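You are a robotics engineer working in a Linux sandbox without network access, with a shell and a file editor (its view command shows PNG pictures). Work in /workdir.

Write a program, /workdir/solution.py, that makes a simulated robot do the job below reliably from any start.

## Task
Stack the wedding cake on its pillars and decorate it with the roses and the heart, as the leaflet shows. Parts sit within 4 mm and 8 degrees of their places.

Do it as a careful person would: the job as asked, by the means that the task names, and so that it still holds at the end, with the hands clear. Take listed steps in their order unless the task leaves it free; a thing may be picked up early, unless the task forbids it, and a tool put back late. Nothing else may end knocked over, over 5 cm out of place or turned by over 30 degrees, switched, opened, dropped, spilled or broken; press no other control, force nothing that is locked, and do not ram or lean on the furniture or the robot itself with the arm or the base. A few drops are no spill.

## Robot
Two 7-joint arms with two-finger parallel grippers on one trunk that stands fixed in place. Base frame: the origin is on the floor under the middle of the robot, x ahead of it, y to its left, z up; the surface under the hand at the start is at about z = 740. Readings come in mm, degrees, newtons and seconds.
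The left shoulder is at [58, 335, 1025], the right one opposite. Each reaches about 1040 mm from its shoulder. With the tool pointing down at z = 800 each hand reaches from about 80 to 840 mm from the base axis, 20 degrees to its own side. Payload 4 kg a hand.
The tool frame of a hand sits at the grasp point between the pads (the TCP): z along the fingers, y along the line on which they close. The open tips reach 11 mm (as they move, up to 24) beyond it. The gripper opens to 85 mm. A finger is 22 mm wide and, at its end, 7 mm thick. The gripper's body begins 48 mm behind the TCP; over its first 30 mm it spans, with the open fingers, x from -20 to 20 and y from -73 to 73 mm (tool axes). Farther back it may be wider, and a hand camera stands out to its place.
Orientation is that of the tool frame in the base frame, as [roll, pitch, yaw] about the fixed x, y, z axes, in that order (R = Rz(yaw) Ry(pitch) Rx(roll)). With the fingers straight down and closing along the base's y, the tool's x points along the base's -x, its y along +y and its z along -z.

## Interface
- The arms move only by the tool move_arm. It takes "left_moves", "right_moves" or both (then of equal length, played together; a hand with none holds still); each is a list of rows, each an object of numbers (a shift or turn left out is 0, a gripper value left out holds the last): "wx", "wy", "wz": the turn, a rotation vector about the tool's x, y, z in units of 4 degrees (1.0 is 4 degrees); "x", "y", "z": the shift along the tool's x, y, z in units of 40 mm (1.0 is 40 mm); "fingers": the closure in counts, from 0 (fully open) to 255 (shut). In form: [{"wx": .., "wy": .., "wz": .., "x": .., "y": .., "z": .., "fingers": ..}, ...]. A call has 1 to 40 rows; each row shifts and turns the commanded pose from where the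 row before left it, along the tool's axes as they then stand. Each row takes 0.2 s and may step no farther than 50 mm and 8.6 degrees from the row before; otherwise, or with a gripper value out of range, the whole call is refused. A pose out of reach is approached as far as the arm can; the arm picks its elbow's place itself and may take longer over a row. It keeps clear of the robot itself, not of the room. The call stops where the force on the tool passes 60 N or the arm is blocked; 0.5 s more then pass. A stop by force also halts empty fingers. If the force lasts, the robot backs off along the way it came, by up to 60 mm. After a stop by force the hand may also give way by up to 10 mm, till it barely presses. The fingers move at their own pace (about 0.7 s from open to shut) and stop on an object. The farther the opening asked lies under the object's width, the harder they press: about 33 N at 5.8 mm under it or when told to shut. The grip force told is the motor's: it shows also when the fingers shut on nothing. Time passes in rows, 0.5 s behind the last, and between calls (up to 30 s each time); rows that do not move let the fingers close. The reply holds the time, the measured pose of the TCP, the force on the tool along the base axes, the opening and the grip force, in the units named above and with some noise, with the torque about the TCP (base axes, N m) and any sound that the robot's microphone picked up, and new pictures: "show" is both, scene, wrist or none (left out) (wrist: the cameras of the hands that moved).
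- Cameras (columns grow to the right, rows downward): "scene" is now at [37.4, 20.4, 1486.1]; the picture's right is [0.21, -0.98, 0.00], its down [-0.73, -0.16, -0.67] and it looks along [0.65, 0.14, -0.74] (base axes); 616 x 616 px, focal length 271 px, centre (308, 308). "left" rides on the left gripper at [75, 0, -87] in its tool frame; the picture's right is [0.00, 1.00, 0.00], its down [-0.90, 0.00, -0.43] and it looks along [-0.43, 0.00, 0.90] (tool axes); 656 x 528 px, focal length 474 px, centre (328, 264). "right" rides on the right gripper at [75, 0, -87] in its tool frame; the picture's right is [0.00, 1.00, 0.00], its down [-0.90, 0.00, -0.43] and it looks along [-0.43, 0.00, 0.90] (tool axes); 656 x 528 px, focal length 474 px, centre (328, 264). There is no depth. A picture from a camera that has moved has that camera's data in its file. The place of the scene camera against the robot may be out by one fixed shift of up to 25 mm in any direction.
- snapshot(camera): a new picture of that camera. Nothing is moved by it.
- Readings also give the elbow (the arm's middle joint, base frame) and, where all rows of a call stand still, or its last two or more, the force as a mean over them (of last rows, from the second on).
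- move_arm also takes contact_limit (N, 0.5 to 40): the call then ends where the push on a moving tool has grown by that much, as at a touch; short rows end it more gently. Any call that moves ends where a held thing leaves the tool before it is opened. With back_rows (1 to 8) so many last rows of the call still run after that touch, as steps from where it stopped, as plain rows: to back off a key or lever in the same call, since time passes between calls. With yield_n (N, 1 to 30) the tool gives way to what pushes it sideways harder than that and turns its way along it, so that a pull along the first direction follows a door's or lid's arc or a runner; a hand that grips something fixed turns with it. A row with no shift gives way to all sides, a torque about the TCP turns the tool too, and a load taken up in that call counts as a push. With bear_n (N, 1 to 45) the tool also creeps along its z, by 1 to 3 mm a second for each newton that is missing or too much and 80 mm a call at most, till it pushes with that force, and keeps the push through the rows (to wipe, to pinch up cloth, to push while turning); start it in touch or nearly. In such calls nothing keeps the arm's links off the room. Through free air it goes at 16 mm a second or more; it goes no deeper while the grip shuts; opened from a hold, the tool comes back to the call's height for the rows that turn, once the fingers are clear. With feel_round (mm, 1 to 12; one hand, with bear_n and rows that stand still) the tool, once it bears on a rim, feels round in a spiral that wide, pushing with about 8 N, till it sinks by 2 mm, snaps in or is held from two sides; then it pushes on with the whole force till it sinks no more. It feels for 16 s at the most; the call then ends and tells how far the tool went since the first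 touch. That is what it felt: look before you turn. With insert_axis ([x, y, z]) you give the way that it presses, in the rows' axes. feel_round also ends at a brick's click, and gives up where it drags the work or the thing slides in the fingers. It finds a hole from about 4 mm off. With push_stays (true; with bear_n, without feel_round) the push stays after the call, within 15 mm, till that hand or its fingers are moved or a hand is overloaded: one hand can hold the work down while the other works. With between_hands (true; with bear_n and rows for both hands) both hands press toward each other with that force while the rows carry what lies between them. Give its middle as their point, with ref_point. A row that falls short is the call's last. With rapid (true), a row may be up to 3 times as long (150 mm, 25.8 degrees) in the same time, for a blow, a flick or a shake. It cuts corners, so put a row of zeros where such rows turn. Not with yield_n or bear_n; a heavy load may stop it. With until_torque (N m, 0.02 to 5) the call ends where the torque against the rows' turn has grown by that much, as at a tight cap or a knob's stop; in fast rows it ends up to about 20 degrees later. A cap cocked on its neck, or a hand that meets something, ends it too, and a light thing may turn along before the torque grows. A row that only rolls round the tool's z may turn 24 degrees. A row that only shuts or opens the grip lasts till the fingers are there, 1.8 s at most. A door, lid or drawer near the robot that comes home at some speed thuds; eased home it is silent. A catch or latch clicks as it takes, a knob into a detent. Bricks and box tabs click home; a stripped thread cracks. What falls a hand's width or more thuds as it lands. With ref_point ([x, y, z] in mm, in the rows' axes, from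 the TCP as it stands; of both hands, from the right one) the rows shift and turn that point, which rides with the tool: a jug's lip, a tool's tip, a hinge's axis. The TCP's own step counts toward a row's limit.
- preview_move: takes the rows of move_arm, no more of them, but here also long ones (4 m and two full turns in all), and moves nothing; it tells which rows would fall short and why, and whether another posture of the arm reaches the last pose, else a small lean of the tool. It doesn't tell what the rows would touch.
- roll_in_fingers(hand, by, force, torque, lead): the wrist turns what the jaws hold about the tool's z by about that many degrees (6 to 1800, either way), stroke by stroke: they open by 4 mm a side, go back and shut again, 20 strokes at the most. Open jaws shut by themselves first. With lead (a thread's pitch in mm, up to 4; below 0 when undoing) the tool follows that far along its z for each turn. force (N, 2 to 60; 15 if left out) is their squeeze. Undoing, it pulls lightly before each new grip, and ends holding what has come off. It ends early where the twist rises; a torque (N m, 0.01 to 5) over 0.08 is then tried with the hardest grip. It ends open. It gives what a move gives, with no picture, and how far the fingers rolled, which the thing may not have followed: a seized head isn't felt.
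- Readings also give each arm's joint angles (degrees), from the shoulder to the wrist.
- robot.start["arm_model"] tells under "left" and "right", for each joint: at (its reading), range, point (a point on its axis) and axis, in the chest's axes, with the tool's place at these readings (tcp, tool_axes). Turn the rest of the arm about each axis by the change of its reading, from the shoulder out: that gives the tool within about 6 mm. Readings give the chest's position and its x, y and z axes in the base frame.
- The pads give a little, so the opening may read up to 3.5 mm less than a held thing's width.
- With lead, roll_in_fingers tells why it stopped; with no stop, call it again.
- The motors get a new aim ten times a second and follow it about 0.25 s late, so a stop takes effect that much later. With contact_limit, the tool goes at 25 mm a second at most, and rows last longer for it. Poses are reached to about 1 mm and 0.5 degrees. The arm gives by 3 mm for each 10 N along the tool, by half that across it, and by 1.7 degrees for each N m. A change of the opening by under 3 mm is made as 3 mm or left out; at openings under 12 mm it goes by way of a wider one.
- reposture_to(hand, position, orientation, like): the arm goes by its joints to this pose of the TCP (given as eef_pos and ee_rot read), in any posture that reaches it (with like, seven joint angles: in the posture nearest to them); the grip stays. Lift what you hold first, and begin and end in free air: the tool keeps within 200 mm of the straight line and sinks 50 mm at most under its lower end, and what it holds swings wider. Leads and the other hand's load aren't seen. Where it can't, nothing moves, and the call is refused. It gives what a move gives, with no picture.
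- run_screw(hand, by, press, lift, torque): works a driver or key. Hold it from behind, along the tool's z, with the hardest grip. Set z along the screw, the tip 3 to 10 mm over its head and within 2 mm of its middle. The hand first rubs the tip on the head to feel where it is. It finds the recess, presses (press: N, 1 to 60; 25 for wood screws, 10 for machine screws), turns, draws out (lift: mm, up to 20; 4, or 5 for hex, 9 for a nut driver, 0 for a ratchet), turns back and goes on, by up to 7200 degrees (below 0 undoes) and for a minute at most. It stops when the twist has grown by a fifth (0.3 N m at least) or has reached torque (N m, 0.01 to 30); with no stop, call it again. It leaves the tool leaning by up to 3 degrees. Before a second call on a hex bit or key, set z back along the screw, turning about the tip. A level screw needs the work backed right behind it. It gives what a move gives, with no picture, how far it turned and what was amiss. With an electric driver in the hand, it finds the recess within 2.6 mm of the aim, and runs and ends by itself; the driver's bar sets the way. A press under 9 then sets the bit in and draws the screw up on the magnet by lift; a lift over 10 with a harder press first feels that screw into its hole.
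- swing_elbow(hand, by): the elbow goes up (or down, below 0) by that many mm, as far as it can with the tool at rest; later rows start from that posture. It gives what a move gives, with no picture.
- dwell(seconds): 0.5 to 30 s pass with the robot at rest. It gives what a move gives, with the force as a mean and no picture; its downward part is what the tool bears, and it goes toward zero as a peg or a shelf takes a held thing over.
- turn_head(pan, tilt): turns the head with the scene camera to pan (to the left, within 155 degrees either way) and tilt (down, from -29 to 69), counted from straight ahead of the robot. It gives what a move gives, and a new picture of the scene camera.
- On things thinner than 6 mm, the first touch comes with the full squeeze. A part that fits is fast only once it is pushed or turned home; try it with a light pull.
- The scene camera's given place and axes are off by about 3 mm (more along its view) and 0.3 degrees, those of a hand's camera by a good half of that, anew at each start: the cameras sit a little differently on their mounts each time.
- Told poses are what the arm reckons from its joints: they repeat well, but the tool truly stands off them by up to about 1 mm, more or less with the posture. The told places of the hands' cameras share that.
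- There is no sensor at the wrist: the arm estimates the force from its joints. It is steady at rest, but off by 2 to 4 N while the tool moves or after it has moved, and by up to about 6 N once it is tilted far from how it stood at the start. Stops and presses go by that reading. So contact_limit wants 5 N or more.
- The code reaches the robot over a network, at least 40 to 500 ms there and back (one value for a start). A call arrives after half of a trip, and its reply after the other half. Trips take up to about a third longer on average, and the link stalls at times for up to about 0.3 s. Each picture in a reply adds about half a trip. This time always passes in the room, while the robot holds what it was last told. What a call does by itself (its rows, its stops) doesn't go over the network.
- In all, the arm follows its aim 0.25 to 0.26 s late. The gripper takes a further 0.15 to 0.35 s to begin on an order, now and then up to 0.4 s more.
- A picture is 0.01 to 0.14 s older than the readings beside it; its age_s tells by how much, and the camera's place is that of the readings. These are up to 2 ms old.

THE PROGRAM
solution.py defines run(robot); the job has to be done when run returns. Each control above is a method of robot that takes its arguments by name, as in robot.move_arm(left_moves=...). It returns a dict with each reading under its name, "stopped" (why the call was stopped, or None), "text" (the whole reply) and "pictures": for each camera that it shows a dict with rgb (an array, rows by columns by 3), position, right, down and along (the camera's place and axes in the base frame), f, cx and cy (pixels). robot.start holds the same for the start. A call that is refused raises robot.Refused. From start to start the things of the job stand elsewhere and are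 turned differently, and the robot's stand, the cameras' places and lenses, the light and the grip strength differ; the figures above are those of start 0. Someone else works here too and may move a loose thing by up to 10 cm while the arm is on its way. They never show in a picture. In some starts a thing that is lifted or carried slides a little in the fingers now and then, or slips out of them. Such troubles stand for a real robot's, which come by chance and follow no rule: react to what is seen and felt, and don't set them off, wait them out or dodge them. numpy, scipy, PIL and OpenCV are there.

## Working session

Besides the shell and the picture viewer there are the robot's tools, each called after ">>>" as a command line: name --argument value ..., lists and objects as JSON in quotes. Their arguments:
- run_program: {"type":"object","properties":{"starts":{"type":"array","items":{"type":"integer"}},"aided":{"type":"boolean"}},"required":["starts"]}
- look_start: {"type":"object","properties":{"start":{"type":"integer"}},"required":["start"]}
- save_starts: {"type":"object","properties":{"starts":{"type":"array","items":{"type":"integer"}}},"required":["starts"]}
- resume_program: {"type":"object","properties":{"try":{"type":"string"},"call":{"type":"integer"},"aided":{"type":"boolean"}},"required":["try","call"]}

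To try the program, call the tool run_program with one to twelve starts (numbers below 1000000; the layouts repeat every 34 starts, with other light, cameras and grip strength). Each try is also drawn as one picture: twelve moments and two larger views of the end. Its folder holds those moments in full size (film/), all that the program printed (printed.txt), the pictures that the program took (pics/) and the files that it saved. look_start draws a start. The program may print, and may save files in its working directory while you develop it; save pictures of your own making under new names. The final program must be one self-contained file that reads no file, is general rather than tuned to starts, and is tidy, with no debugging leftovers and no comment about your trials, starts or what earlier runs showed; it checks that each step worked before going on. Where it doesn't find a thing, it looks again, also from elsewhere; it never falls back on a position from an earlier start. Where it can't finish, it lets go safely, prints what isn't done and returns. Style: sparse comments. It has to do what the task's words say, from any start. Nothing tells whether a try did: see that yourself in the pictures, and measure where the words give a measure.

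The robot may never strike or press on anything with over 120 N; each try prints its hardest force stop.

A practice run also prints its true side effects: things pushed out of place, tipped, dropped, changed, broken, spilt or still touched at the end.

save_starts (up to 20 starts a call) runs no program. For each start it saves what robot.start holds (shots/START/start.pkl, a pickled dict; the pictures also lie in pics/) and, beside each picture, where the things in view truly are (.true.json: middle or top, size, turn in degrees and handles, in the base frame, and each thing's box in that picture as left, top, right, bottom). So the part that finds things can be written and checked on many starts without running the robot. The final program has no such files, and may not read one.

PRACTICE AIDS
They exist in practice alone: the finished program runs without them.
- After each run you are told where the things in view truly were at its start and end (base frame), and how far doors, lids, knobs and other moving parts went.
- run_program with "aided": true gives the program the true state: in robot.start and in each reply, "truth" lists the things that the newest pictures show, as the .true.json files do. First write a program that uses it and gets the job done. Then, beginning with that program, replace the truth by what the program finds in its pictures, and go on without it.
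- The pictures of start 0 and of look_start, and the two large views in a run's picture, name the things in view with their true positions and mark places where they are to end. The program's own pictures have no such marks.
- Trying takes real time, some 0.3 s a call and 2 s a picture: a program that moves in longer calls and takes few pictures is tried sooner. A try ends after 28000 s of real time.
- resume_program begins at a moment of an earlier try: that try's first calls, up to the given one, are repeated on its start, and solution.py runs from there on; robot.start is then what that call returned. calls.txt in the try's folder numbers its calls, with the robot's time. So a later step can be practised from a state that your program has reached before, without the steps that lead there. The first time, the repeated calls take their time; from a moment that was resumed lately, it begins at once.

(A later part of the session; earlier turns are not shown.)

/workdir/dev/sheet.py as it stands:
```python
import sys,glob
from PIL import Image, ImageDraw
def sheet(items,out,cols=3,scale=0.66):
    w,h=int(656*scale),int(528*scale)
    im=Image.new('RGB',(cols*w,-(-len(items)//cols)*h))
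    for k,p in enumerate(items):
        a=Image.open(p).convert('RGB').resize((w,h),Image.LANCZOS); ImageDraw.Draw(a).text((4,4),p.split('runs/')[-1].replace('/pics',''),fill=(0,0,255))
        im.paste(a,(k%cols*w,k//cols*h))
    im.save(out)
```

```bash
cd /workdir; cat dev/src/d_job.py
```

```text
# The job

TRIES = 7
PARKED = {"right": Pose([330, -450, 1100], DOWN), "left": Pose([450, 480, 1130], leaning(35, 0))}
SEARCH = [np.array([x, y, TABLE + 50]) for x, y in
          ((530, -70), (560, 420), (680, 400), (600, 180), (440, 420), (440, 150), (640, -100), (720, 100), (620, 520))]
# Columns that stand for the kit to the left of the work.
KEEP_OUT = [(x, y, 45, TABLE + top) for x in range(550, 780, 40) for y, top in ((660, 45), (695, 125))]
SMALL_GRIPS = [Pose([-0.5, 0, 41], leaning(0, lean)) for lean in (8, 20)]


def viewpoint(target, heading, lean, distance):
    """The tool's pose from which the camera sees the target clear of the fingers."""
    R = leaning(heading, lean)
    return Pose(target - R @ (CAMERA_AT + CAMERA_AXES @ [0, -0.14, 0.99] * distance), R)


def pusher(centre, heading, gap=0):
    """The left hand upright behind the middle tier's plate, its fingers 56 apart."""
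    return upright(centre, heading) @ Pose([76.6 + gap, 0, 3 + fingertip(56)], DOWN)


def beneath(place):
    """Where the lifters are clear of the middle tier's plate."""
    return place.p - (4 if place.p[2] > TABLE + 5 else 0) * UP


@dataclass
class Hold:
    """The tool's pose on what it holds, points on that thing's outside, and the hole that it came from."""
    tool: Pose
    points: np.ndarray
    home: Site = None
    crosswise: bool = False


class Job:
    def __init__(self, robot):
        self.arms, self.troubles = Arms(robot), (Trouble, robot.Refused)
        self.rack, self.bottom, self.middle, self.small = self.stands = make_stands()
        self.mount = Pose(CAMERA_AT, CAMERA_AXES)
        self.cast = colour_cast(robot.start["pictures"]["left"])
        self.hold, self.failures, self.chance = None, 0, np.random.default_rng(0)

    def steps(self):
        return [("finding the tiers and the rack", lambda: self.persist(self.survey)),
                ("the large rose", lambda: self.fill(self.bottom, LARGE_ROSE)),
                ("the small roses", lambda: self.fill(self.bottom, ROSE)),
                ("the long pillars", lambda: self.fill(self.bottom, LONG_PILLAR)),
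                ("the middle tier", lambda: self.persist(self.stack, self.middle, self.bottom, self.bring_middle)),
                ("the short pillars", lambda: self.fill(self.middle, SHORT_PILLAR)),
                ("the small tier", lambda: self.persist(self.stack, self.small, self.middle, self.bring_small)),
                ("the heart", lambda: self.fill(self.small, HEART))]

    def persist(self, step, *arguments):
        """Tries a step till it works, each time anew from the parking places."""
        for self.failures in range(TRIES):
            try:
                return step(*arguments)
            except self.troubles as trouble:
                if self.failures == TRIES - 1:
                    raise
                print(f"Trying again: {trouble}.")
                self.withdraw()

    def choose(self, options, lack):
        """The best of these scored options; the more often the step has failed, the more the choice varies."""
        if not options:
            raise Trouble(lack)
        return max(options, key=lambda option: option[0] + self.chance.normal(0, 0.6 * self.failures))[1]

    # Getting about

    def known(self, but=None):
        return [stand for stand in self.stands if stand.place and stand is not but]

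    def columns(self, but=None, table=True):
        found = [column for stand in self.known(but) for column in stand.columns()]
        return np.array(found + KEEP_OUT + [(0, 0, 5000, TABLE if table else 0)])

    def follow(self, goal, hand, opening=None, step=45, carried=None):
        """Goes by the shortest free route that the arm can follow, and says whether there was one."""
        widths = {round(self.arms.width(hand)), round(opening or self.arms.width(hand))}
        load = [self.hold.tool.inverse().at(self.hold.points)] if self.hold and hand == "left" else []
        points, columns = np.vstack([*map(hand_points, widths), *load]), self.columns(carried)
        free = (stops for margin, stops in product((22, 7), routes(self.arms.pose(hand), goal))
                if is_free(stops, points, columns, hand, margin))
        for stops in islice(free, 6):
            if self.arms.can_follow(stops, hand):
                stopped = self.arms.play({hand: through(stops, step)}, opening)
                if stopped or self.arms.pose(hand).distance(goal) > 8:
                    raise Trouble(f"the {hand} hand did not get there ({stopped})")
                return True
        return False

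    def travel(self, goal, hand="left", opening=None):
        """Goes to the goal, if need be by way of the parking place, to turn the wrist or change the posture."""
        for _ in range(4):
            swing = winding(goal) - winding(self.arms.pose()) if hand == "left" else 0
            if abs(swing) < 130 and self.follow(goal, hand, opening):
                return
            stop = PARKED[hand]
            if hand == "left":
                stop = Pose(stop.p, leaning(facing(stop.p) + winding(goal) - swing + np.clip(swing / 2, -120, 120), 0))
            if not self.follow(stop, hand) and self.arms.pose(hand).p[2] < 1160:
                break
            self.arms.reposture(stop, hand)
        raise Trouble(f"there is no free way for the {hand} hand")

    def withdraw(self):
        """Raises the hands off the work and parks them."""
        away = [hand for hand, parked in PARKED.items() if self.arms.pose(hand).distance(parked) > 8]
        for hand in away:
            self.arms.shift(np.clip(1170 - self.arms.pose(hand).p[2], 0, 90) * UP, 15, hand)
        for hand in away:
            with suppress(*self.troubles):
                self.travel(PARKED[hand], hand)
                self.arms.reposture(PARKED[hand], hand)

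    # Looking

    def look(self):
        return View(self.arms.picture(), self.mount, self.cast)

    def look_at(self, target, distance, lean=10, aside=5):
        poses = [viewpoint(target, facing(target) + aside + turned, lean + more, distance)
                 for turned, more in product(range(0, 100, 20), range(0, 50, 4))]
        self.travel(max(poses, key=lambda pose: (min(spare_reach(pose), 20), not cramped(pose))))
        return self.look()

    def update(self, stand, views, slack=0.5):
        """Corrects the stand's place from these views and returns the marks that they show."""
        others = [other for other in self.known(stand) if other.level == stand.level and other.radius > stand.radius]
        place, matches = identify(views, stand, stand.place, others)
        if matches:
            firm = slack < 1 and stand.place is not None and place.near(stand.place)
            stand.place = refine(matches, stand.place if firm else place, stand.level, slack, firm)
        return matches

    def confirm(self, stand, view):
        """Corrects the stand's place from a close view, which has to show it about where it was."""
        before = stand.place
        if not self.update(stand, [view]) or not stand.place.near(before):
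            raise Trouble(f"the {stand.name} is not where it was")

    def inspect(self, stand):
        views = (self.look_at(stand.top(), 200 + stand.radius, 15, aside) for aside in (5, 30, 55))
        return stand.place is not None and any(len(self.update(stand, [view])) >= 2 for view in views)

    def locate(self, stand):
        """Looks closely at the stand, and searches for it if it is not where it was."""
        if self.inspect(stand):
            return
        if stand.place and self.update(stand, [self.look_at(stand.top(), 380)]) and self.inspect(stand):
            return
        last_seen = stand.place
        for spot in SEARCH if stand.level == TABLE else []:
            stand.place = None
            view = self.look_at(spot, 400)
            for missing in self.stands:
                if missing.place is None:
                    self.update(missing, [view])
            if self.inspect(stand):
                return
        stand.place = last_seen
        raise Trouble(f"the {stand.name} is not to be seen")

    def calibrate(self):
        """Finds how the hand camera sits on its mount."""
        for spot in SEARCH:
            mount, misfit = fit_mount(self.look())
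            if misfit < 0.8 and np.linalg.norm(mount.p - CAMERA_AT) < 6:
                self.mount = mount
                return
            self.look_at(spot, 400)
        raise Trouble("the camera does not see the fingers clearly")

    def survey(self):
        for hand, parked in PARKED.items():
            self.arms.reposture(parked, hand)
        self.calibrate()
        self.update(self.bottom, [View(self.arms.robot.start["pictures"]["left"], self.mount, self.cast)])
        for stand in self.stands:
            self.locate(stand)

    # Roses, pillars and the heart

    def best_hold(self, stand, sites, tools):
        """The roomiest way to hold a part at one of the sites: site, heading and the tool's pose on the part."""
        found = []
        for site in sites:
            kind, hole = site.kind, stand.hole(site)
            columns = np.vstack([self.columns(stand), *stand.columns(body=False, without=site)])
            asides = [stand.place.yaw - facing(hole)] if kind is HEART else range(3, 70, 3)
            for aside, (rank, tool) in product(asides, enumerate(tools)):
                pose = upright(hole, facing(hole) + aside) @ tool
                room = clearance(pose.at(hand_points(kind.opening)), columns)
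                reach = spare_reach(pose.moved((kind.height + 20) * UP))
                if room > 1.5 and reach > -15:
                    score = min(room, 10) + min(reach, reach / 5, 8) - abs(aside - 12) / 25 - 1.5 * rank
                    found.append((score, (site, facing(hole) + aside, tool)))
        return self.choose(found, f"there is no room for the hand at the {stand.name}")

    def holding(self, kind):
        return -4 < self.arms.width() - kind.width < 6

    def look_at_held(self):
        """Takes a picture, and from it how the part now sits in the fingers."""
        kind, view = self.hold.home.kind, self.look()
        if not self.holding(kind):
            raise Trouble(f"the {kind.name} has left the fingers")
        self.hold.tool = fit_hold(view, kind, self.hold.tool)
        return view

    def take(self, kind):
        """Draws a part from the rack."""
        def gripping(up):
            return upright(rack.hole(site) + up * UP, heading) @ tool

        rack, arms = self.rack, self.arms
        self.locate(rack)
        sites = [site for site in rack.sites if site.kind is kind and site.filled]
        site, heading, tool = self.best_hold(rack, sites, kind.tools())
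        self.travel(gripping(kind.height + 15), opening=kind.opening)
        before = rack.place
        if self.update(rack, [self.look()]) and not rack.place.near(before):
            raise Trouble("the rack is not where it was")
        if arms.lower(gripping(4), 12, contact_limit=7) or arms.lower(gripping(0), 4, contact_limit=7):
            raise Trouble(f"the hand met something on its way to the {kind.name}")
        arms.grip(kind.width - 6)
        pose = arms.pose()
        self.hold, site.filled = Hold(tool, kind.points(), site), False
        if abs(arms.width() - kind.width) > 3:
            arms.grip(kind.opening)
            raise Trouble(f"the fingers did not close on the {kind.name}")
        if arms.shift((kind.spike + 8) * UP, 8):
            raise Trouble(f"the {kind.name} did not come out of the rack")
        self.travel(pose.moved((kind.spike + 70) * UP - 30 * ahead(heading)))
        before = rack.place
        if self.update(rack, [self.look()]) and rack.place.near(before):
            meant = gripping(0)
            off = (meant.inverse() @ pose).p * [1, 0, 1]
            self.hold.tool = tool @ Pose(off, turn("y", meant.turn_to(pose)[1]))
        self.look_at_held()

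    def insert(self, stand, site):
        """Sets the held part into the hole and lets go."""
        def placing(up, back=0, aside=0):
            return upright(stand.hole(site), heading) @ Pose([-back, aside, up]) @ self.hold.tool

        kind, arms = site.kind, self.arms
        _, heading, _ = self.best_hold(stand, [site], [self.hold.tool])
        self.travel(placing(kind.spike + 55, 90, 25 if kind is HEART else 0))
        if not self.update(stand, [self.look_at_held()]):
            self.locate(stand)
            raise Trouble(f"the {stand.name} is not where it was")
        for back in (0, 0, 2, -2):
            tool = self.hold.tool
            self.travel(placing(kind.spike + 20))
            self.confirm(stand, self.look_at_held())
            tip = tool.inverse().at([0, 0, -kind.spike])
            if self.hold.tool is not tool:
                continue
            for up, step in ((kind.spike + 3, 5), (kind.spike - 5, 1.5), (1.5, 4)):
                if arms.lower(placing(up, back), step, tip, contact_limit=6):
                    break
            height = arms.pose().p[2] - placing(0).p[2]
            if height < kind.spike - 10 and not hole_shows(self.look(), stand.hole(site), kind.hole):
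                break
            arms.shift((kind.spike + 20 - height) * UP, 8)
        else:
            raise Trouble(f"the {kind.name} does not go into its hole")
        arms.grip(kind.opening)
        site.filled = True
        arms.go(placing(kind.height + 15), 12)
        if not standing(self.look(), stand, site):
            raise Trouble(f"the {kind.name} is not seen in its hole")
        self.hold = None

    def fill_site(self, stand, site):
        if self.hold and not self.holding(site.kind):
            self.trace(stand, site)
        if not site.filled:
            if not self.hold:
                self.take(site.kind)
            if self.hold.crosswise:
                self.regrip(site.kind)
            self.insert(stand, site)

    def fill(self, stand, kind):
        sites = [site for site in stand.sites if site.kind is kind]
        for site in sorted(sites, key=lambda site: -np.linalg.norm((stand.hole(site) - SHOULDER["left"])[:2])):
            self.persist(self.fill_site, stand, site)

    # A part that has left the fingers

    def trace(self, stand, site):
        """Looks for the part in its hole and where it came from, or else all over the table, and picks it up."""
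        kind, found = site.kind, []
        for owner, hole in ((stand, site), (self.rack, self.hold.home)):
            self.locate(owner)
            target = owner.hole(hole) + kind.height / 2 * UP
            views = (self.look_at(target, 220, 30, aside) for aside in (5, 25, 45))
            hole.filled = sum(standing(view, owner, hole) for view in views) > 1
            if hole.filled:
                self.hold = None
                return
        self.arms.grip(OPEN)
        for spot in grid([340, 540, 720], [-120, 160, 440], [TABLE + 50]):
            with suppress(*self.troubles):
< truncated lines 313-341 >
...ns(), []
        opening = kind.width + 7.5
        points = np.vstack([hand_points(opening), hand_points(kind.width)])
        for (tool, depth, crosswise), spin in product(kind.lying_grips(), [0] if kind is HEART else range(0, 360, 15)):
            pose = part @ upright([0, 0, 0], spin) @ tool
            if (pose.R[2, 2] < -0.4 and 5 < winding(pose) < 305 and not cramped(pose)
                    and spare_reach(pose.moved(70 * UP)) > 5 and clearance(pose.at(points), columns) > 0.8):
                room = clearance(pose.at(points), columns[:-1] - [0, 0, 0, 6])
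                score = depth / 2 + min(room, 7) - 4 * crosswise - 12 * abs(pose.R[2, 1]) - pose.R[2, 2]
                options.append((score, (pose, tool, crosswise)))
        pose, tool, crosswise = self.choose(options, f"there is no room for the hand at the fallen {kind.name}")
        self.travel(pose.moved(60 * UP), opening=opening)
        if arms.lower(pose.moved(6 * UP), 8, contact_limit=7) or arms.lower(pose, 2, contact_limit=6):
            raise Trouble(f"the hand met something on its way to the fallen {kind.name}")
        arms.grip(kind.width - 6)
        self.hold = Hold(tool, kind.points(), self.hold.home, crosswise)
        if not self.holding(kind):
            arms.grip(opening)
            raise Trouble(f"the fingers did not close on the fallen {kind.name}")
        arms.shift(70 * UP, 10)

    def lay_down(self, kind):
        """Lays the held part on the open table, turned so that it can be taken well, and returns it as a trial."""
        columns, options = self.columns(table=False), []
        for spot, aside in product(grid([380, 430], range(0, 500, 50), [TABLE + kind.lying_height]), (70, 100)):
            trial = np.r_[spot, facing(spot) + aside, 90]
            poses = [lying(kind, trial) @ tool for tool in (self.hold.tool, kind.tool(*kind.grips[1]))]
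            if all(5 < winding(pose) < 305 and spare_reach(pose) > 15 and not cramped(pose) for pose in poses):
                room = min(clearance(pose.at(hand_points(OPEN)), columns) for pose in poses)
                options.append((min(room, 90) / 10 - self.arms.pose().distance(poses[0]) / 300, (trial, poses[0])))
        trial, pose = self.choose(options, f"there is no room to lay the {kind.name} down")
        self.travel(pose.moved(40 * UP))
        self.arms.lower(pose.moved(1.5 * UP), 4, contact_limit=6)
        self.arms.grip(kind.width + 8)
        self.arms.shift(60 * UP, 10)
        return trial

    def regrip(self, kind):
        trial = self.lay_down(kind)
        self.arms.grip(OPEN)
        if part := self.examine(kind, trial):
            self.pick_up(kind, part)
        if not part or self.hold.crosswise:
            raise Trouble(f"the {kind.name} is not yet held so that it can be set in")

    # The tiers

    def seated(self, tier, seat):
        """Looks from two sides whether a tier that was set on its pillars sits there."""
        views = [self.look_at(tier.top(), 200, lean, aside) for lean, aside in ((30, 50), (25, 5))]
        if len(self.update(tier, views, slack=6)) < 4 and not self.inspect(tier):
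            tier.place, tier.level = None, TABLE
            return False
        if tier.place.distance(seat) > 3.2 or tier.place.tilt > 2.5 or abs(wrap(tier.place.yaw - seat.yaw)) > 6:
            return False
        tier.place = upright([*tier.place.p[:2], seat.p[2]], tier.place.yaw)
        return True

    def stack(self, tier, base, bring):
        if self.hold or tier.level == TABLE or not self.seated(tier, base.seat()):
            bring()
            tier.place, tier.level = base.seat(), base.seat().p[2]
            if not self.seated(tier, base.seat()):
                raise Trouble(f"the {tier.name} does not sit on its pillars")

    def lifting_room(self, centre, across):
        """How well both hands fit at the middle tier if it stands there; below zero they do not."""
        columns, spare = self.columns(self.middle, table=False), []
        for gap, up in ((0, 0), (15, 0), (30, 80)):
            for hand, pose in Lifters(centre + up * UP, across, gap).poses().items():
                spare += [spare_reach(pose, hand) - 12, clearance(pose.at(hand_points(OPEN)), columns) - 10]
        return min(spare)

    def lifting_line(self, start, goal):
        """The best direction from the right hand to the left for carrying the tier between these places."""
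        swing = wrap(goal.yaw - start.yaw)
        options = []
        for across in range(65, 116, 5):
            room = min(self.lifting_room(start.p, across), self.lifting_room(goal.p, across + swing))
            if room > 0 and 65 <= across + swing <= 115:
                options.append((min(room, 25) - abs(across + swing / 2 - 88) / 3, across))
        return self.choose(options, "") if options else None

    def push_middle(self):
        """Draws the middle tier toward the robot, to where there is room for both hands."""
        tier, arms = self.middle, self.arms
        centre, columns = tier.place.p, self.columns(tier, table=False)
        options = []
        for aside, length in product(range(3, 75, 6), range(30, 300, 15)):
            heading = facing(centre) + aside
            goal = centre - length * ahead(heading)
            if goal[0] < 370 or heading < facing(goal) + 2:
                continue
            start = pusher(centre, heading, 6)
            way = np.linspace(centre, goal, 12)
            room = min(clearance(start.at(hand_points(56)), columns), clearance(way, columns) - PLATE,
                       spare_reach(start.moved(80 * UP)))
            ease = min(self.lifting_room(goal, across) for across in (75, 100)) if room > 3 else 0
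            if ease > 0:
                options.append((min(room, 15) + min(ease, 20) / 2 - length / 20, (heading, length)))
        heading, length = self.choose(options, "there is no way to draw the middle tier into the open")
        self.travel(pusher(centre, heading, 6).moved(80 * UP), opening=56)
        for up in (52, 0):
            self.confirm(tier, self.look())
            if arms.lower(pusher(tier.place.p, heading, 6).moved(up * UP), 4, contact_limit=7):
                raise Trouble("the hand met something behind the middle tier")
        tier.place = tier.place.moved(-length * ahead(heading))
        arms.go(pusher(tier.place.p, heading), 6)
        arms.go(pusher(tier.place.p, heading, 8), 8)
        arms.shift(80 * UP, 20)

    def reach_under_middle(self, across):
        tier, arms = self.middle, self.arms
        hands = Lifters(tier.place.p + 80 * UP, across, 30)
        for hand, pose in hands.poses().items():
            self.travel(pose, hand, OPEN)
        if tier.level == TABLE:
            self.confirm(tier, self.look())
        for up, gap in ((58, 26), (38, 22), (20, 17), (4, 12)):
            stopped = hands.move(arms, beneath(tier.place) + up * UP, gap, 4, contact_limit=7)
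            if stopped or not in_place(self.look(), tier):
                hands.move(arms, hands.centre + 10 * UP, gap + 8, 6)
                raise Trouble("the middle tier is not where it was")
        hands.centre = beneath(tier.place)
        for hand, pose in hands.poses().items():
            arms.lower(pose, 3, (0, -OPEN / 2, 11), hand)
        return hands

    def carry_middle(self, goal, across):
        """Lifts the tier between both hands and sets it down at the goal, or back if something is amiss."""
        def over(place):
            return hands.move(arms, [*place.p[:2], top], -1, 12, across + wrap(place.yaw - start.yaw))

        def carried():
            view = self.look()
            roses = [site for site in self.bottom.sites if site.kind is ROSE]
            on_cake = hands.centre[2] > TABLE + 100 and np.linalg.norm((hands.centre - self.bottom.place.p)[:2]) < 10
            return (has_ribbon(view, tier, Pose(hands.centre))
                    and (not on_cake or any(standing(view, self.bottom, site) for site in roses)))

        tier, arms = self.middle, self.arms
        hands = self.reach_under_middle(across)
        start = tier.place
        top = max(start.p[2], goal.p[2]) + 22
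        hands.move(arms, hands.centre, -1, 2)
        hands.move(arms, start.p + 12 * UP, -1, 2)
        arrived = not over(start) and carried() and not over(goal) and carried()
        if not arrived:
            over(start)
        tier.place = goal if arrived else start
        hands.move(arms, tier.place.p + 10 * UP, -1, 4 if arrived else 12)
        hands.move(arms, beneath(tier.place), -1, 2, **{} if arrived else {"contact_limit": 8})
        hands.move(arms, hands.centre, 17, 3)
        if not arrived:
            raise Trouble("the middle tier was not carried to its place")
        self.withdraw()

    def bring_middle(self):
        tier = self.middle
        for _ in range(4):
            for stand in (self.bottom, self.small, tier) if tier.level == TABLE else ():
                self.locate(stand)
            seat = self.bottom.seat()
            turned = upright(tier.place.p, seat.yaw)
            if across := self.lifting_line(tier.place, seat):
                return self.carry_middle(seat, across)
            if abs(wrap(seat.yaw - tier.place.yaw)) > 8 and (across := self.lifting_line(tier.place, turned)):
                self.carry_middle(turned, across)
            else:
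                self.push_middle()
        raise Trouble("there is no room for both hands at the middle tier")

    def small_hold(self, seat):
        """The roomiest way to take the small tier, such that the wrist can also set it down: heading and grip."""
        tier, options = self.small, []
        swing = wrap(seat.yaw - tier.place.yaw)
        columns = self.columns(tier, table=False) if tier.level == TABLE else np.array(KEEP_OUT)
        right, left = sorted((facing(tier.place.p), facing(seat.p) - swing))
        for heading, (rank, grip) in product(np.arange(left + 6, right + 315, 8), enumerate(SMALL_GRIPS)):
            at_seat = upright(seat.p + 30 * UP, heading + swing) @ grip
            poses = [upright(tier.place.p, heading) @ Pose([-back, 0, up]) @ grip
                     for back, up in ((0, 0), (30, 0), (60, 70), (0, 60))]
            room = min(clearance(np.vstack([pose.at(hand_points(OPEN)) for pose in poses]), columns),
                       *(spare_reach(pose) - 5 for pose in [*poses, at_seat]))
            if room > 3:
                options.append((min(room, 15) - min(heading - left, 80) / 10 - 3 * rank, (heading, grip)))
        return self.choose(options, "there is no room for the hand at the small tier")

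    def squeeze_small(self):
        """Shuts the fingers on the soft tier no harder than is needed to carry it."""
        for opening, enough in ((49.5, 1.45), (48.5, 1.25), (47.5, 0.6)):
            self.arms.grip(opening)
            if self.arms.squeeze() > enough:
                return
            self.arms.grip(OPEN)
        raise Trouble("the fingers did not close on the small tier")

    def take_small(self, heading, grip):
        def gripping(back, up):
            return upright(tier.place.p, heading) @ Pose([-back, 0, up]) @ grip

        tier, arms = self.small, self.arms
        self.travel(gripping(60, 70), opening=OPEN)
        for back, up in ((50, 52), (42, 34), (36, 17), (30, 0), (4, 0), (0, 0)):
            if up > 20 and tier.level == TABLE:
                self.confirm(tier, self.look())
            elif back and not in_place(self.look(), tier):
                raise Trouble("the small tier is not where it was")
            if arms.lower(gripping(back, up), 4, contact_limit=7):
                raise Trouble("the hand met something on its way to the small tier")
        self.squeeze_small()
        self.hold = Hold(tier.place.inverse() @ arms.pose(), np.vstack([ring(41, 0, 16), ring(41, 14, 16)]))
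        arms.shift(24 * UP, 4)

    def small_hangs_straight(self):
        """Finds from its ribbon whether the held tier has slid; if so, its hole has to agree."""
        view, tier = self.look(), self.small
        slid = ribbon_shift(view, tier, view.tool @ self.hold.tool.inverse())
        if slid < -18 and self.arms.squeeze() < 0.35:
            self.hold, tier.place = None, self.middle.seat()
            tier.level = tier.place.p[2]
            raise Trouble("the small tier has left the fingers")
        if not -3 < slid < 6:
            tool = self.hold.tool.moved(-slid * UP)
            if not hole_shows(view, (view.tool @ tool.inverse()).at(tier.height * UP), HEART.hole):
                return False
            self.hold.tool = tool
        return True

    def carry_small(self, place, back=0):
        pose = place @ self.hold.tool
        return self.follow(pose.moved(30 * UP + back * ahead(pose.yaw)), "left", step=20, carried=self.small)

    def set_small_down(self, place):
        arms, pose = self.arms, place @ self.hold.tool
        arms.lower(pose.moved(12 * UP), 5)
        arms.lower(pose.moved(0.5 * UP), 2)
        arms.grip(OPEN)
        self.hold = None
        arms.shift(50 * UP + 15 * ahead(pose.yaw), 10)

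    def bring_small(self):
        tier = self.small
        if not self.hold:
            for stand in (self.middle, tier) if tier.level == TABLE else ():
                self.locate(stand)
            self.take_small(*self.small_hold(self.middle.seat()))
        seat = self.middle.seat()
        if (self.small_hangs_straight() and self.carry_small(seat, 45) and in_place(self.look(), self.middle)
                and self.carry_small(seat) and self.small_hangs_straight()):
            return self.set_small_down(seat)
        if self.carry_small(tier.place):
            self.set_small_down(tier.place)
        raise Trouble("the small tier was not carried to its place")

    # The end

    def leave(self):
        """Returns what is still in the fingers to the rack, or lays it on the table, and parks the hands."""
        self.withdraw()
        if self.hold and self.hold.home and self.holding(self.hold.home.kind):
            with suppress(*self.troubles):
                self.insert(self.rack, self.hold.home)
            self.withdraw()
        if self.hold and (not self.hold.home or self.holding(self.hold.home.kind)):
            columns = self.columns(table=False)
            spot = max(grid([400], range(0, 400, 50), [TABLE]), key=lambda spot: clearance(spot[None], columns))
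            with suppress(*self.troubles):
                self.travel(upright(spot + 70 * UP, facing(spot) + 10) @ self.hold.tool)
                self.arms.shift(-70 * UP, 3, contact_limit=6)
                self.arms.grip(OPEN)
            self.hold = None
            self.withdraw()


def run(robot):
    job = Job(robot)
    steps = job.steps()
    for k, (_, step) in enumerate(steps):
        try:
            step()
        except job.troubles as trouble:
            print(f"Stopped: {trouble}. Not done: {', '.join(name for name, _ in steps[k:])}.")
            break
    job.leave()
```

```bash
cd /workdir; sed -n 425,520p runs/071_start4750/calls.txt | cut -c1-170; ls runs/071_start4750/pics | grep png | tail -70 | tr '\n' ' '
```

```text
425 698.6 s move_arm
426 700.6 s move_arm
427 702.8 s move_arm
428 703.1 s preview_move
429 705.0 s move_arm
430 705.3 s snapshot
431 705.9 s snapshot
432 707.3 s preview_move
433 710.6 s move_arm
434 710.9 s snapshot
435 712.1 s preview_move
436 714.2 s move_arm
437 714.5 s snapshot
438 718.0 s move_arm
439 720.6 s move_arm
440 723.3 s move_arm
441 723.6 s snapshot
442 725.3 s move_arm
443 727.9 s move_arm
444 728.2 s snapshot
445 728.8 s preview_move
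446 730.8 s move_arm
447 731.1 s snapshot
448 731.7 s preview_move
449 733.9 s move_arm
450 734.2 s snapshot
451 734.9 s preview_move
452 737.1 s move_arm
453 737.4 s snapshot
454 738.0 s preview_move
455 741.0 s move_arm
456 741.4 s snapshot
457 743.3 s move_arm
458 743.7 s preview_move
459 746.6 s move_arm
460 748.4 s reposture_to
461 748.8 s preview_move
462 751.8 s move_arm
463 752.2 s snapshot
464 752.7 s preview_move
465 755.0 s move_arm
466 755.3 s snapshot
467 755.9 s preview_move
468 758.2 s move_arm
469 758.5 s snapshot
470 759.1 s preview_move
471 762.1 s move_arm
472 762.5 s snapshot
473 764.5 s move_arm
474 764.9 s preview_move
475 767.8 s move_arm
476 768.8 s reposture_to
477 769.1 s preview_move
478 772.1 s move_arm
479 772.5 s snapshot
480 773.1 s preview_move
481 775.3 s move_arm
482 775.6 s snapshot
483 776.2 s preview_move
484 779.2 s move_arm
485 779.5 s snapshot
486 780.8 s preview_move
487 782.6 s move_arm
488 782.9 s snapshot
489 786.2 s move_arm
490 786.5 s snapshot
491 789.8 s move_arm
492 790.1 s snapshot
493 793.2 s move_arm
494 793.6 s snapshot
495 796.4 s move_arm
496 796.8 s snapshot
497 800.0 s move_arm
498 801.9 s move_arm
499 803.5 s move_arm
500 805.0 s dwell
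501 806.3 s dwell
502 807.7 s dwell
503 809.0 s dwell
504 810.4 s dwell
505 813.0 s move_arm
506 813.5 s snapshot
507 814.8 s preview_move
508 822.0 s move_arm
509 822.3 s snapshot
510 822.8 s preview_move
511 824.8 s move_arm
512 825.1 s snapshot
513 827.5 s move_arm
514 830.5 s move_arm
515 832.0 s move_arm
516 834.7 s move_arm
517 835.0 s preview_move
518 837.7 s move_arm
519 838.1 s snapshot
520 838.6 s preview_move
342_left.png 344_left.png 346_left.png 348_left.png 350_left.png 357_left.png 360_left.png 378_left.png 382_left.png 385_left.png 388_left.png 395_left.png 396_left.png 399_left.png 403_left.png 407_left.png 410_left.png 413_left.png 416_left.png 424_left.png 425_left.png 428_left.png 431_left.png 435_left.png 438_left.png 442_left.png 445_left.png 452_left.png 453_left.png 456_left.png 459_left.png 464_left.png 467_left.png 470_left.png 473_left.png 480_left.png 481_left.png 484_left.png 487_left.png 492_left.png 495_left.png 498_left.png 501_left.png 504_left.png 507_left.png 514_left.png 517_left.png 521_left.png 524_left.png 531_left.png 534_left.png 537_left.png 540_left.png 542_left.png 544_left.png 546_left.png 549_left.png 559_left.png 562_left.png 565_left.png 572_left.png 576_left.png 579_left.png 582_left.png 589_left.png 590_left.png 593_left.png 596_left.png 600_left.png 604_left.png 
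```

```bash
cd /workdir; cat dev/src/b_vision.py | sed -n 1,330p
```

```text
# Seeing

def log_colour(picture):
    return np.log(cv2.GaussianBlur(picture["rgb"].astype(np.float32), (0, 0), 0.7) + 4)


def colour_cast(picture):
    """Most of a picture taken from above shows the grey table."""
    usable = (picture["rgb"].max(2) < 250) & (picture["rgb"].min(2) > 50)
    colour = log_colour(picture)[usable]
    return np.median(colour - colour[:, 1:2], axis=0)


def blobs(mask, least, most):
    count, labels, stats, _ = cv2.connectedComponentsWithStats(mask.astype(np.uint8))
    found = []
    for label in range(1, count):
        x, y, w, h, area = stats[label]
        if least <= area <= most and x > 0 and y > 0 and x + w < mask.shape[1] and y + h < mask.shape[0]:
            rows, cols = np.nonzero(labels[y:y + h, x:x + w] == label)
            found.append(np.c_[cols + x, rows + y].astype(float))
    return found


def best_trial(cost, bounds, trials):
    """Improves on the trials, which are rows, and returns the best one and its cost."""
    best = differential_evolution(lambda q: cost(q.T), bounds, strategy="rand1bin", maxiter=40, tol=1e-3,
                                  mutation=(0.4, 0.8), recombination=0.95, seed=0, polish=False, init=trials,
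                                  updating="deferred", vectorized=True)
    return best.x, best.fun


class View:
    """A picture of the left hand's camera. Mount is the camera's true pose in the tool frame."""

    def __init__(self, picture, mount, cast):
        axes = np.stack([picture["right"], picture["down"], picture["along"]], 1)
        R = Rotation.from_matrix(axes @ CAMERA_AXES.T).as_matrix()
        self.tool = Pose(picture["position"] - R @ CAMERA_AT, R)
        self.eye = self.tool @ mount
        self.f, self.centre = picture["f"], np.array([picture["cx"], picture["cy"]]) - 0.5
        colour = log_colour(picture) - cast
        self.light = colour.mean(2)
        self.yellow = colour[..., 1] - colour[..., 2]
        self.red = colour[..., 0] - colour[..., 1] - self.yellow

    def project(self, points):
        local = (points - self.eye.p) @ self.eye.R
        return local[..., :2] / local[..., 2:] * self.f + self.centre

    def on_plane(self, pixels, z):
        rays = np.insert((np.atleast_2d(pixels) - self.centre) / self.f, 2, 1, axis=1) @ self.eye.R.T
        return self.eye.p + rays * (z - self.eye.p[2]) / np.minimum(rays[:, 2:], -1e-3)

    def scale(self, point):
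        """Millimetres to a pixel at that point."""
        return (point - self.eye.p) @ self.eye.R[:, 2] / self.f

    def sample(self, channel, points):
        pixels = self.project(points).astype(np.float32).reshape(-1, points.shape[-2], 2)
        return cv2.remap(channel, pixels, None, cv2.INTER_LINEAR).reshape(points.shape[:-1] + channel.shape[2:])

    def slopes(self, blur, plain_roses=False):
        """How brightness and colour change to the right and downward."""
        channels = np.dstack([self.light, self.yellow + self.red])
        if plain_roses:
            channels[self.bloom] = 3.8, 0.8
        smooth = cv2.GaussianBlur(channels, (0, 0), blur)
        return np.dstack([cv2.Sobel(smooth, -1, 1, 0), cv2.Sobel(smooth, -1, 0, 1)]) * blur / 3

    def on_edges(self, slopes, trials):
        """How well the strokes of each trial lie on edges in the picture, from 0 to 1."""
        along = np.gradient(self.project(trials), axis=2)
        along /= np.linalg.norm(along, axis=3, keepdims=True)
        change = self.sample(slopes, trials.reshape(len(trials), -1, 3)).reshape(*trials.shape[:3], 4)
        edges = np.linalg.norm((change[..., :2] * along[..., 1:] - change[..., 2:] * along[..., :1]).mean(2), axis=2)
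        return (edges / (edges + 0.08)).mean(1)

    @cached_property
    def rosy(self):
        return cv2.morphologyEx(np.uint8(self.red > 0.24), cv2.MORPH_CLOSE, np.ones((3, 3), np.uint8))

    @cached_property
    def bloom(self):
        """Where petals or the green beneath them show."""
        return (self.rosy > 0) | (self.red + self.yellow < -0.08)

    @cached_property
    def blobs(self):
        around = cv2.morphologyEx(self.light, cv2.MORPH_CLOSE, np.ones((55, 55), np.uint8))
        golden = cv2.morphologyEx(self.yellow, cv2.MORPH_TOPHAT, np.ones((33, 33), np.uint8))
        return {"dark": blobs((self.light < around - 0.53) & (self.red < 0.2), 6, 2500),
                "gold": blobs((golden > 0.21) & (self.light > np.log(38)), 3, 900),
                "red": blobs(self.rosy, 80, 40000)}

    def spots(self, look, size, z):
        """Pixels and places, at height z, of the blobs that have this look and radius."""
        found = []
        for blob in self.blobs[look]:
            pixel = blob.mean(0)
            point = self.on_plane(pixel, z)[0]
            if look == "dark":
                narrow, wide = 2 * np.sqrt(np.abs(np.linalg.eigvalsh(np.cov(self.on_plane(blob, z)[:, :2].T))))
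                fits = abs(wide - size - 0.3) < 0.85 and narrow > 0.72 * wide
            else:
                slant = np.cos(np.arctan(np.linalg.norm(pixel - self.centre) / self.f))
                share = np.sqrt(len(blob) / np.pi * slant) * self.scale(point) / size
                fits = 0.5 < share < 1.7 if look == "gold" else 0.8 < share < 1.15
            if fits:
                found.append((pixel, point))
        return found


@dataclass
class Match:
    view: View
    mark: Mark
    pixel: np.ndarray
    point: np.ndarray

    def misfit(self, place):
        point = place.at(self.mark.point)
        doubt = {"dark": 0.3, "gold": 0.45, "red": 1.5}[self.mark.look]
        return (self.view.project(point) - self.pixel) * self.view.scale(point) / doubt


def agreeing(matches, place):
    """The matches that agree with this place, one for each mark in each view, and their score."""
    points = place.at([match.mark.point for match in matches])
    eyes = np.array([match.view.eye.p for match in matches])
    rays = np.array([match.point for match in matches]) - eyes
    gaps = np.linalg.norm(np.cross(points - eyes, rays), axis=1) / np.linalg.norm(rays, axis=1)
    best = {}
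    for k in np.nonzero(gaps < 4)[0]:
        match, key = matches[k], (id(matches[k].view), id(matches[k].mark))
        if match.mark.look == "gold" and ahead(bearing(points[k] - place.p)) @ rays[k] > -0.2 * np.linalg.norm(rays[k]):
            continue
        if gaps[k] < best.get(key, (4 if match.mark.look == "red" else 2.6,))[0]:
            best[key] = (gaps[k], match)
    return [match for _, match in best.values()], sum(1 - gap / 10 for gap, _ in best.values())


def has_ribbon(view, stand, place):
    toward = bearing(view.eye.p - place.p)
    points = np.array([place.p + ahead(toward + a) * stand.radius + z * UP
                       for z in (19, 23, 27) for a in range(-60, 61, 20)])
    return (view.sample(view.red, points).reshape(3, -1).max(0) > 0.12).sum() >= 3


def ribbon_shift(view, stand, place):
    """How much higher than expected the top of the tier's ribbon shows."""
    heights, toward = np.arange(10, 45, 0.25), bearing(view.eye.p - place.p)
    points = np.array([place.p + ahead(toward + a) * stand.radius + heights[:, None] * UP for a in range(-20, 21, 5)])
    red = np.median(view.sample(view.red, points), axis=0)
    return heights[red > max(0.12, red.max() / 2)].max(initial=0) - 29.2


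def pairings(views, stand, guess):
    """Every blob with every mark of the stand that it may be."""
    level = stand.level if guess is None else guess.p[2]
    matches, spots = [], {}
    for view, mark in product(views, stand.marks()):
        key = (id(view), mark.look, mark.size, mark.point[2])
        if key not in spots:
            spots[key] = view.spots(mark.look, mark.size, level + mark.point[2])
        matches += [Match(view, mark, pixel, point) for pixel, point in spots[key]
                    if guess is None or np.linalg.norm((point - guess.p)[:2]) < 2 * stand.radius + 130]
    return matches


def in_place(view, stand):
    """Whether the view, which may be a grazing one, shows the stand where it is thought to be."""
    matches = pairings([view], stand, stand.place)
    count = len(agreeing(matches, stand.place)[0]) if matches else 0
    return count + (stand.beads > 0 and has_ribbon(view, stand, stand.place)) >= 2


def identify(views, stand, guess, others=()):
    """The stand's place and the matches that show it. Of places that fit alike, the one nearest the guess is taken."""
    level = stand.level if guess is None else guess.p[2]
    matches = pairings(views, stand, guess)
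    old_yaw = 0 if guess is None else guess.yaw
    places = [(old_yaw, match, match) for match in matches]
    for a, b in combinations(matches, 2):
        wanted, seen = (b.mark.point - a.mark.point)[:2], (b.point - a.point)[:2]
        if np.hypot(*wanted) > 15 and abs(np.hypot(*wanted) - np.hypot(*seen)) < 3:
            places.append((bearing(seen) - bearing(wanted), a, b))
    best = (0, None, [])
    for yaw, a, b in places:
        place = upright((a.point + b.point - turn("z", yaw) @ (a.mark.point + b.mark.point)) / 2, yaw)
        place.p[2] = level
        if any(np.linalg.norm((place.p - other.place.p)[:2]) < other.radius + stand.radius for other in others):
            continue
        found, score = agreeing(matches, place)
        swung = abs(wrap(yaw - old_yaw))
        score -= swung / 150
        if guess is None or np.linalg.norm((place.p - guess.p)[:2]) > 12 or swung > 12:
            enough = len(found) >= 4 or (len(stand.sites) == 1 and any(match.mark.site for match in found))
            if not enough or (stand.beads and len(found) < 6 and not has_ribbon(views[0], stand, place)):
                continue
            score -= 0.9
        if score > best[0]:
            best = (score, place, found)
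    return best[1:]


def refine(matches, place, level, slack, firm):
    """The place that fits the matches best. Slack says how far height and tilt may be off;
    a firm place is given up only as far as the matches demand."""
    def changed(q):
        return Pose(place.p + q[:3], Rotation.from_rotvec(q[3:], degrees=True).as_matrix() @ place.R)

    def misfits(q):
        expected = [*(q[:2] / (1.5 if firm else 20)), (place.p[2] + q[2] - level) / slack,
                    *(q[3:5] / (0.3 * slack)), q[5] / (1.2 if firm else 5)]
        return np.concatenate([*(match.misfit(changed(q)) for match in matches), expected])

    result = changed(least_squares(misfits, np.zeros(6), loss="soft_l1", f_scale=1.5).x)
    return result if slack > 2 else upright(result.p, result.yaw)


def fit_mount(view):
    """The camera's pose on the hand, from the edges of the open fingers, and the misfit in pixels."""
    def find(edge, span):
        pixels = view.project(view.tool.at(edge))
        inside = view.project(view.tool.at([5, 1.05 * edge[0, 1], 0]))
        normal = (pixels[-1] - pixels[0])[::-1] * [1, -1]
        normal *= np.sign(normal @ (pixels[7] - inside)) / np.linalg.norm(normal)
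        steps = np.arange(-span, span, 0.25)
        across = (pixels[:, None] + steps[:, None] * normal).astype(np.float32)
        profile = np.median(cv2.remap(np.exp(view.light), across, None, cv2.INTER_LINEAR), axis=0)
        slope = np.gradient(profile).clip(1e-3)
        weights = slope ** 2 * (np.abs(steps - steps[np.argmax(slope / profile)]) < 2.5)
        return edge[7], pixels[7] + normal * np.average(steps, weights=weights), normal

    def misfits(at):
        view.eye = view.tool @ Pose(at, CAMERA_AXES)
        return np.array([(view.project(view.tool.at(point)) - pixel) @ normal for point, pixel, normal in found])

    edges = [np.linspace(start, end, 15) * [1, side * OPEN / 2, 1] for side in (1, -1)
             for start, end in (((-11, 1, -20), (-11, 1, 2)), ((-6, 1, 10.8), (7, 1, 10.8)))]
    at = CAMERA_AT
    for span in (28, 8):
        found = [find(edge, span) for edge in edges]
        at = least_squares(misfits, at, loss="soft_l1", f_scale=0.5).x
        misfit = np.abs(misfits(at)).max()
    return Pose(at, CAMERA_AXES), misfit


def fit_outline(view, strokes, guess, pivot, drop, rise, pitch, roll=0):
    """The pose at which the strokes lie best on edges in the picture, and how well, from 0 to 1.
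    It may lie lower or higher than the guess, and pitched or rolled about the height of the pivot."""
    def cost(trials, slopes):
        R = Rotation.from_euler("xy", trials[:, 3:], degrees=True).as_matrix()
        turned = (strokes - pivot * UP) @ R.transpose(0, 2, 1)[:, None] + pivot * UP
        points = guess.at(turned + trials[:, None, None, :3])
        return np.abs(trials) @ [0.006, 0.006, 0.002, 0.002, 0.002] - view.on_edges(slopes, points)

    depth, coarse = min(pitch, 4), 2 if roll else 1
    soft, sharp = view.slopes(1.6), view.slopes(0.8)
    trials = grid(np.linspace(-depth, depth, 5), [0], np.arange(-drop, rise, 0.4 * coarse),
                  np.arange(-roll, roll + 1, 2), np.arange(-pitch, pitch + 1, coarse))
    costs = np.concatenate([cost(part, soft) for part in np.array_split(trials, len(trials) // 2000 + 1)])
    trials = trials[np.argsort(costs)[:80]]
    trials += np.random.default_rng(0).normal(size=trials.shape) * [0.3, 0.3, 0, 0.3, 0]
    bounds = [(-1.5 * depth, 1.5 * depth), (-2, 2), (-drop, rise), (-roll - 2, roll + 2), (-pitch, pitch)]
    best, least = best_trial(lambda q: cost(q, sharp), bounds, trials)
    x, y, z, rolled, pitched = best * [1, bool(roll), 1, bool(roll), 1]
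    return guess @ Pose([x, y, z + pivot], turn("xy", [rolled, pitched])) @ Pose(-pivot * UP), -least


def fit_hold(view, kind, tool):
    """The tool's pose on the part in its fingers, which may have slid."""
    guess, pivot = view.tool @ tool.inverse(), tool.at([0, 0, 12])[2]
    near, wide = ((3, 3, 0), (10, 6, 0)) if kind in ROSES else ((3, 3, 2), (20, 12, 24, 14 * (kind is HEART)))
    (near, near_score), (wide, wide_score) = (fit_outline(view, kind.outline, guess, pivot, *limits)
                                              for limits in (near, wide))
    part, tip = wide if wide_score > near_score + 0.04 else near, Pose([0, 0, -kind.spike])
    return part.inverse() @ view.tool if (part @ tip).distance(guess @ tip) > 2 else tool


def hole_shows(view, hole, size):
    return any(np.linalg.norm(point - hole) < 3.5 for _, point in view.spots("dark", size, hole[2]))


def standing(view, stand, site):
    """Whether a part is seen to stand in this hole."""
    kind, hole = site.kind, stand.hole(site)
    if hole_shows(view, hole, kind.hole):
        return False
    if kind in ROSES:
        return (view.sample(view.red, hole + ring(0.6 * kind.radius, 0.6 * kind.height, 12)) > 0.24).sum() >= 11
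    guess = upright(hole, stand.place.yaw if kind is HEART else bearing(hole - view.eye.p))
    return fit_outline(view, kind.outline[kind.outline[:, 0, 2] > 0], guess, 0, 2, 5, 2)[1] > 0.45


# A fallen part. A trial is a row of x, y and z of its middle, the heading of its top, and its tilt.

def lying_axes(trials, sight=-UP):
    z = Rotation.from_euler("yz", trials[:, [4, 3]], degrees=True).apply(UP)
    y = np.cross(z, sight)
    y /= np.linalg.norm(y, axis=1, keepdims=True)
    return np.stack([np.cross(y, z), y, z], 1)


def lying(kind, trial):
    """The pose of the part, with its x downward."""
    return Pose(trial[:3], lying_axes(np.array([trial]))[0].T) @ Pose(-kind.middle * UP)


def laid(view, kind, strokes, trials):
    sight = trials[:, :3] - view.eye.p
    axes = lying_axes(trials, -UP if kind is HEART else sight)
    if kind in ROSES:
        axes[:, 0] *= -np.sign((axes[:, 2] * sight).sum(1, keepdims=True))
    return trials[:, None, None, :3] + (strokes - kind.middle * UP) @ axes[:, None]


def roundness(view, kind, trials):
    """How clearly each trial is brighter along its middle than at its flanks, as a pillar or a spike is."""
    sides = kind.whole_outline[(kind.whole_outline[..., 0] == 0).all(1)]
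    inner, outer = (view.sample(view.light, laid(view, kind, sides * [1, share, 1], trials).reshape(len(trials), -1, 3))
                    for share in (0.4, 1))
    rise = (inner - outer).reshape(len(trials), -1, 2, 4).min(2)
    return (rise / (np.abs(rise) + 0.04)).mean((1, 2))


def likeness(view, slopes, kind, trials):
    edges = view.on_edges(slopes, laid(view, kind, kind.whole_outline, trials))
    return edges if kind is HEART else edges + roundness(view, kind, trials) / 3
```

```bash
cd /workdir/dev; python3 -c "
from sheet import sheet
p='../runs/071_start4750/pics/%d_left.png'
sheet([p%k for k in (495,498,501,504,507,514,517,521,524,531,534,537)],'/workdir/dev/look4750.png',cols=3,scale=0.75)
"; ls ../runs/071_start4750/pics | grep -c png; grep -c snapshot ../runs/071_start4750/calls.txt; grep snapshot ../runs/071_start4750/calls.txt | awk '{print $1}' > /tmp/a; ls ../runs/071_start4750/pics | grep 'left.png' | grep -v '^000' > /tmp/b; paste /tmp/a /tmp/b | tail -45
```

```text
161
158
393	442_left.png
396	445_left.png
403	452_left.png
404	453_left.png
407	456_left.png
410	459_left.png
414	464_left.png
417	467_left.png
420	470_left.png
423	473_left.png
430	480_left.png
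431	481_left.png
434	484_left.png
437	487_left.png
441	492_left.png
444	495_left.png
447	498_left.png
450	501_left.png
453	504_left.png
456	507_left.png
463	514_left.png
466	517_left.png
469	521_left.png
472	524_left.png
479	531_left.png
482	534_left.png
485	537_left.png
488	540_left.png
490	542_left.png
492	544_left.png
494	546_left.png
496	549_left.png
506	559_left.png
509	562_left.png
512	565_left.png
519	572_left.png
522	576_left.png
525	579_left.png
528	582_left.png
535	589_left.png
536	590_left.png
539	593_left.png
542	596_left.png
546	600_left.png
549	604_left.png
```

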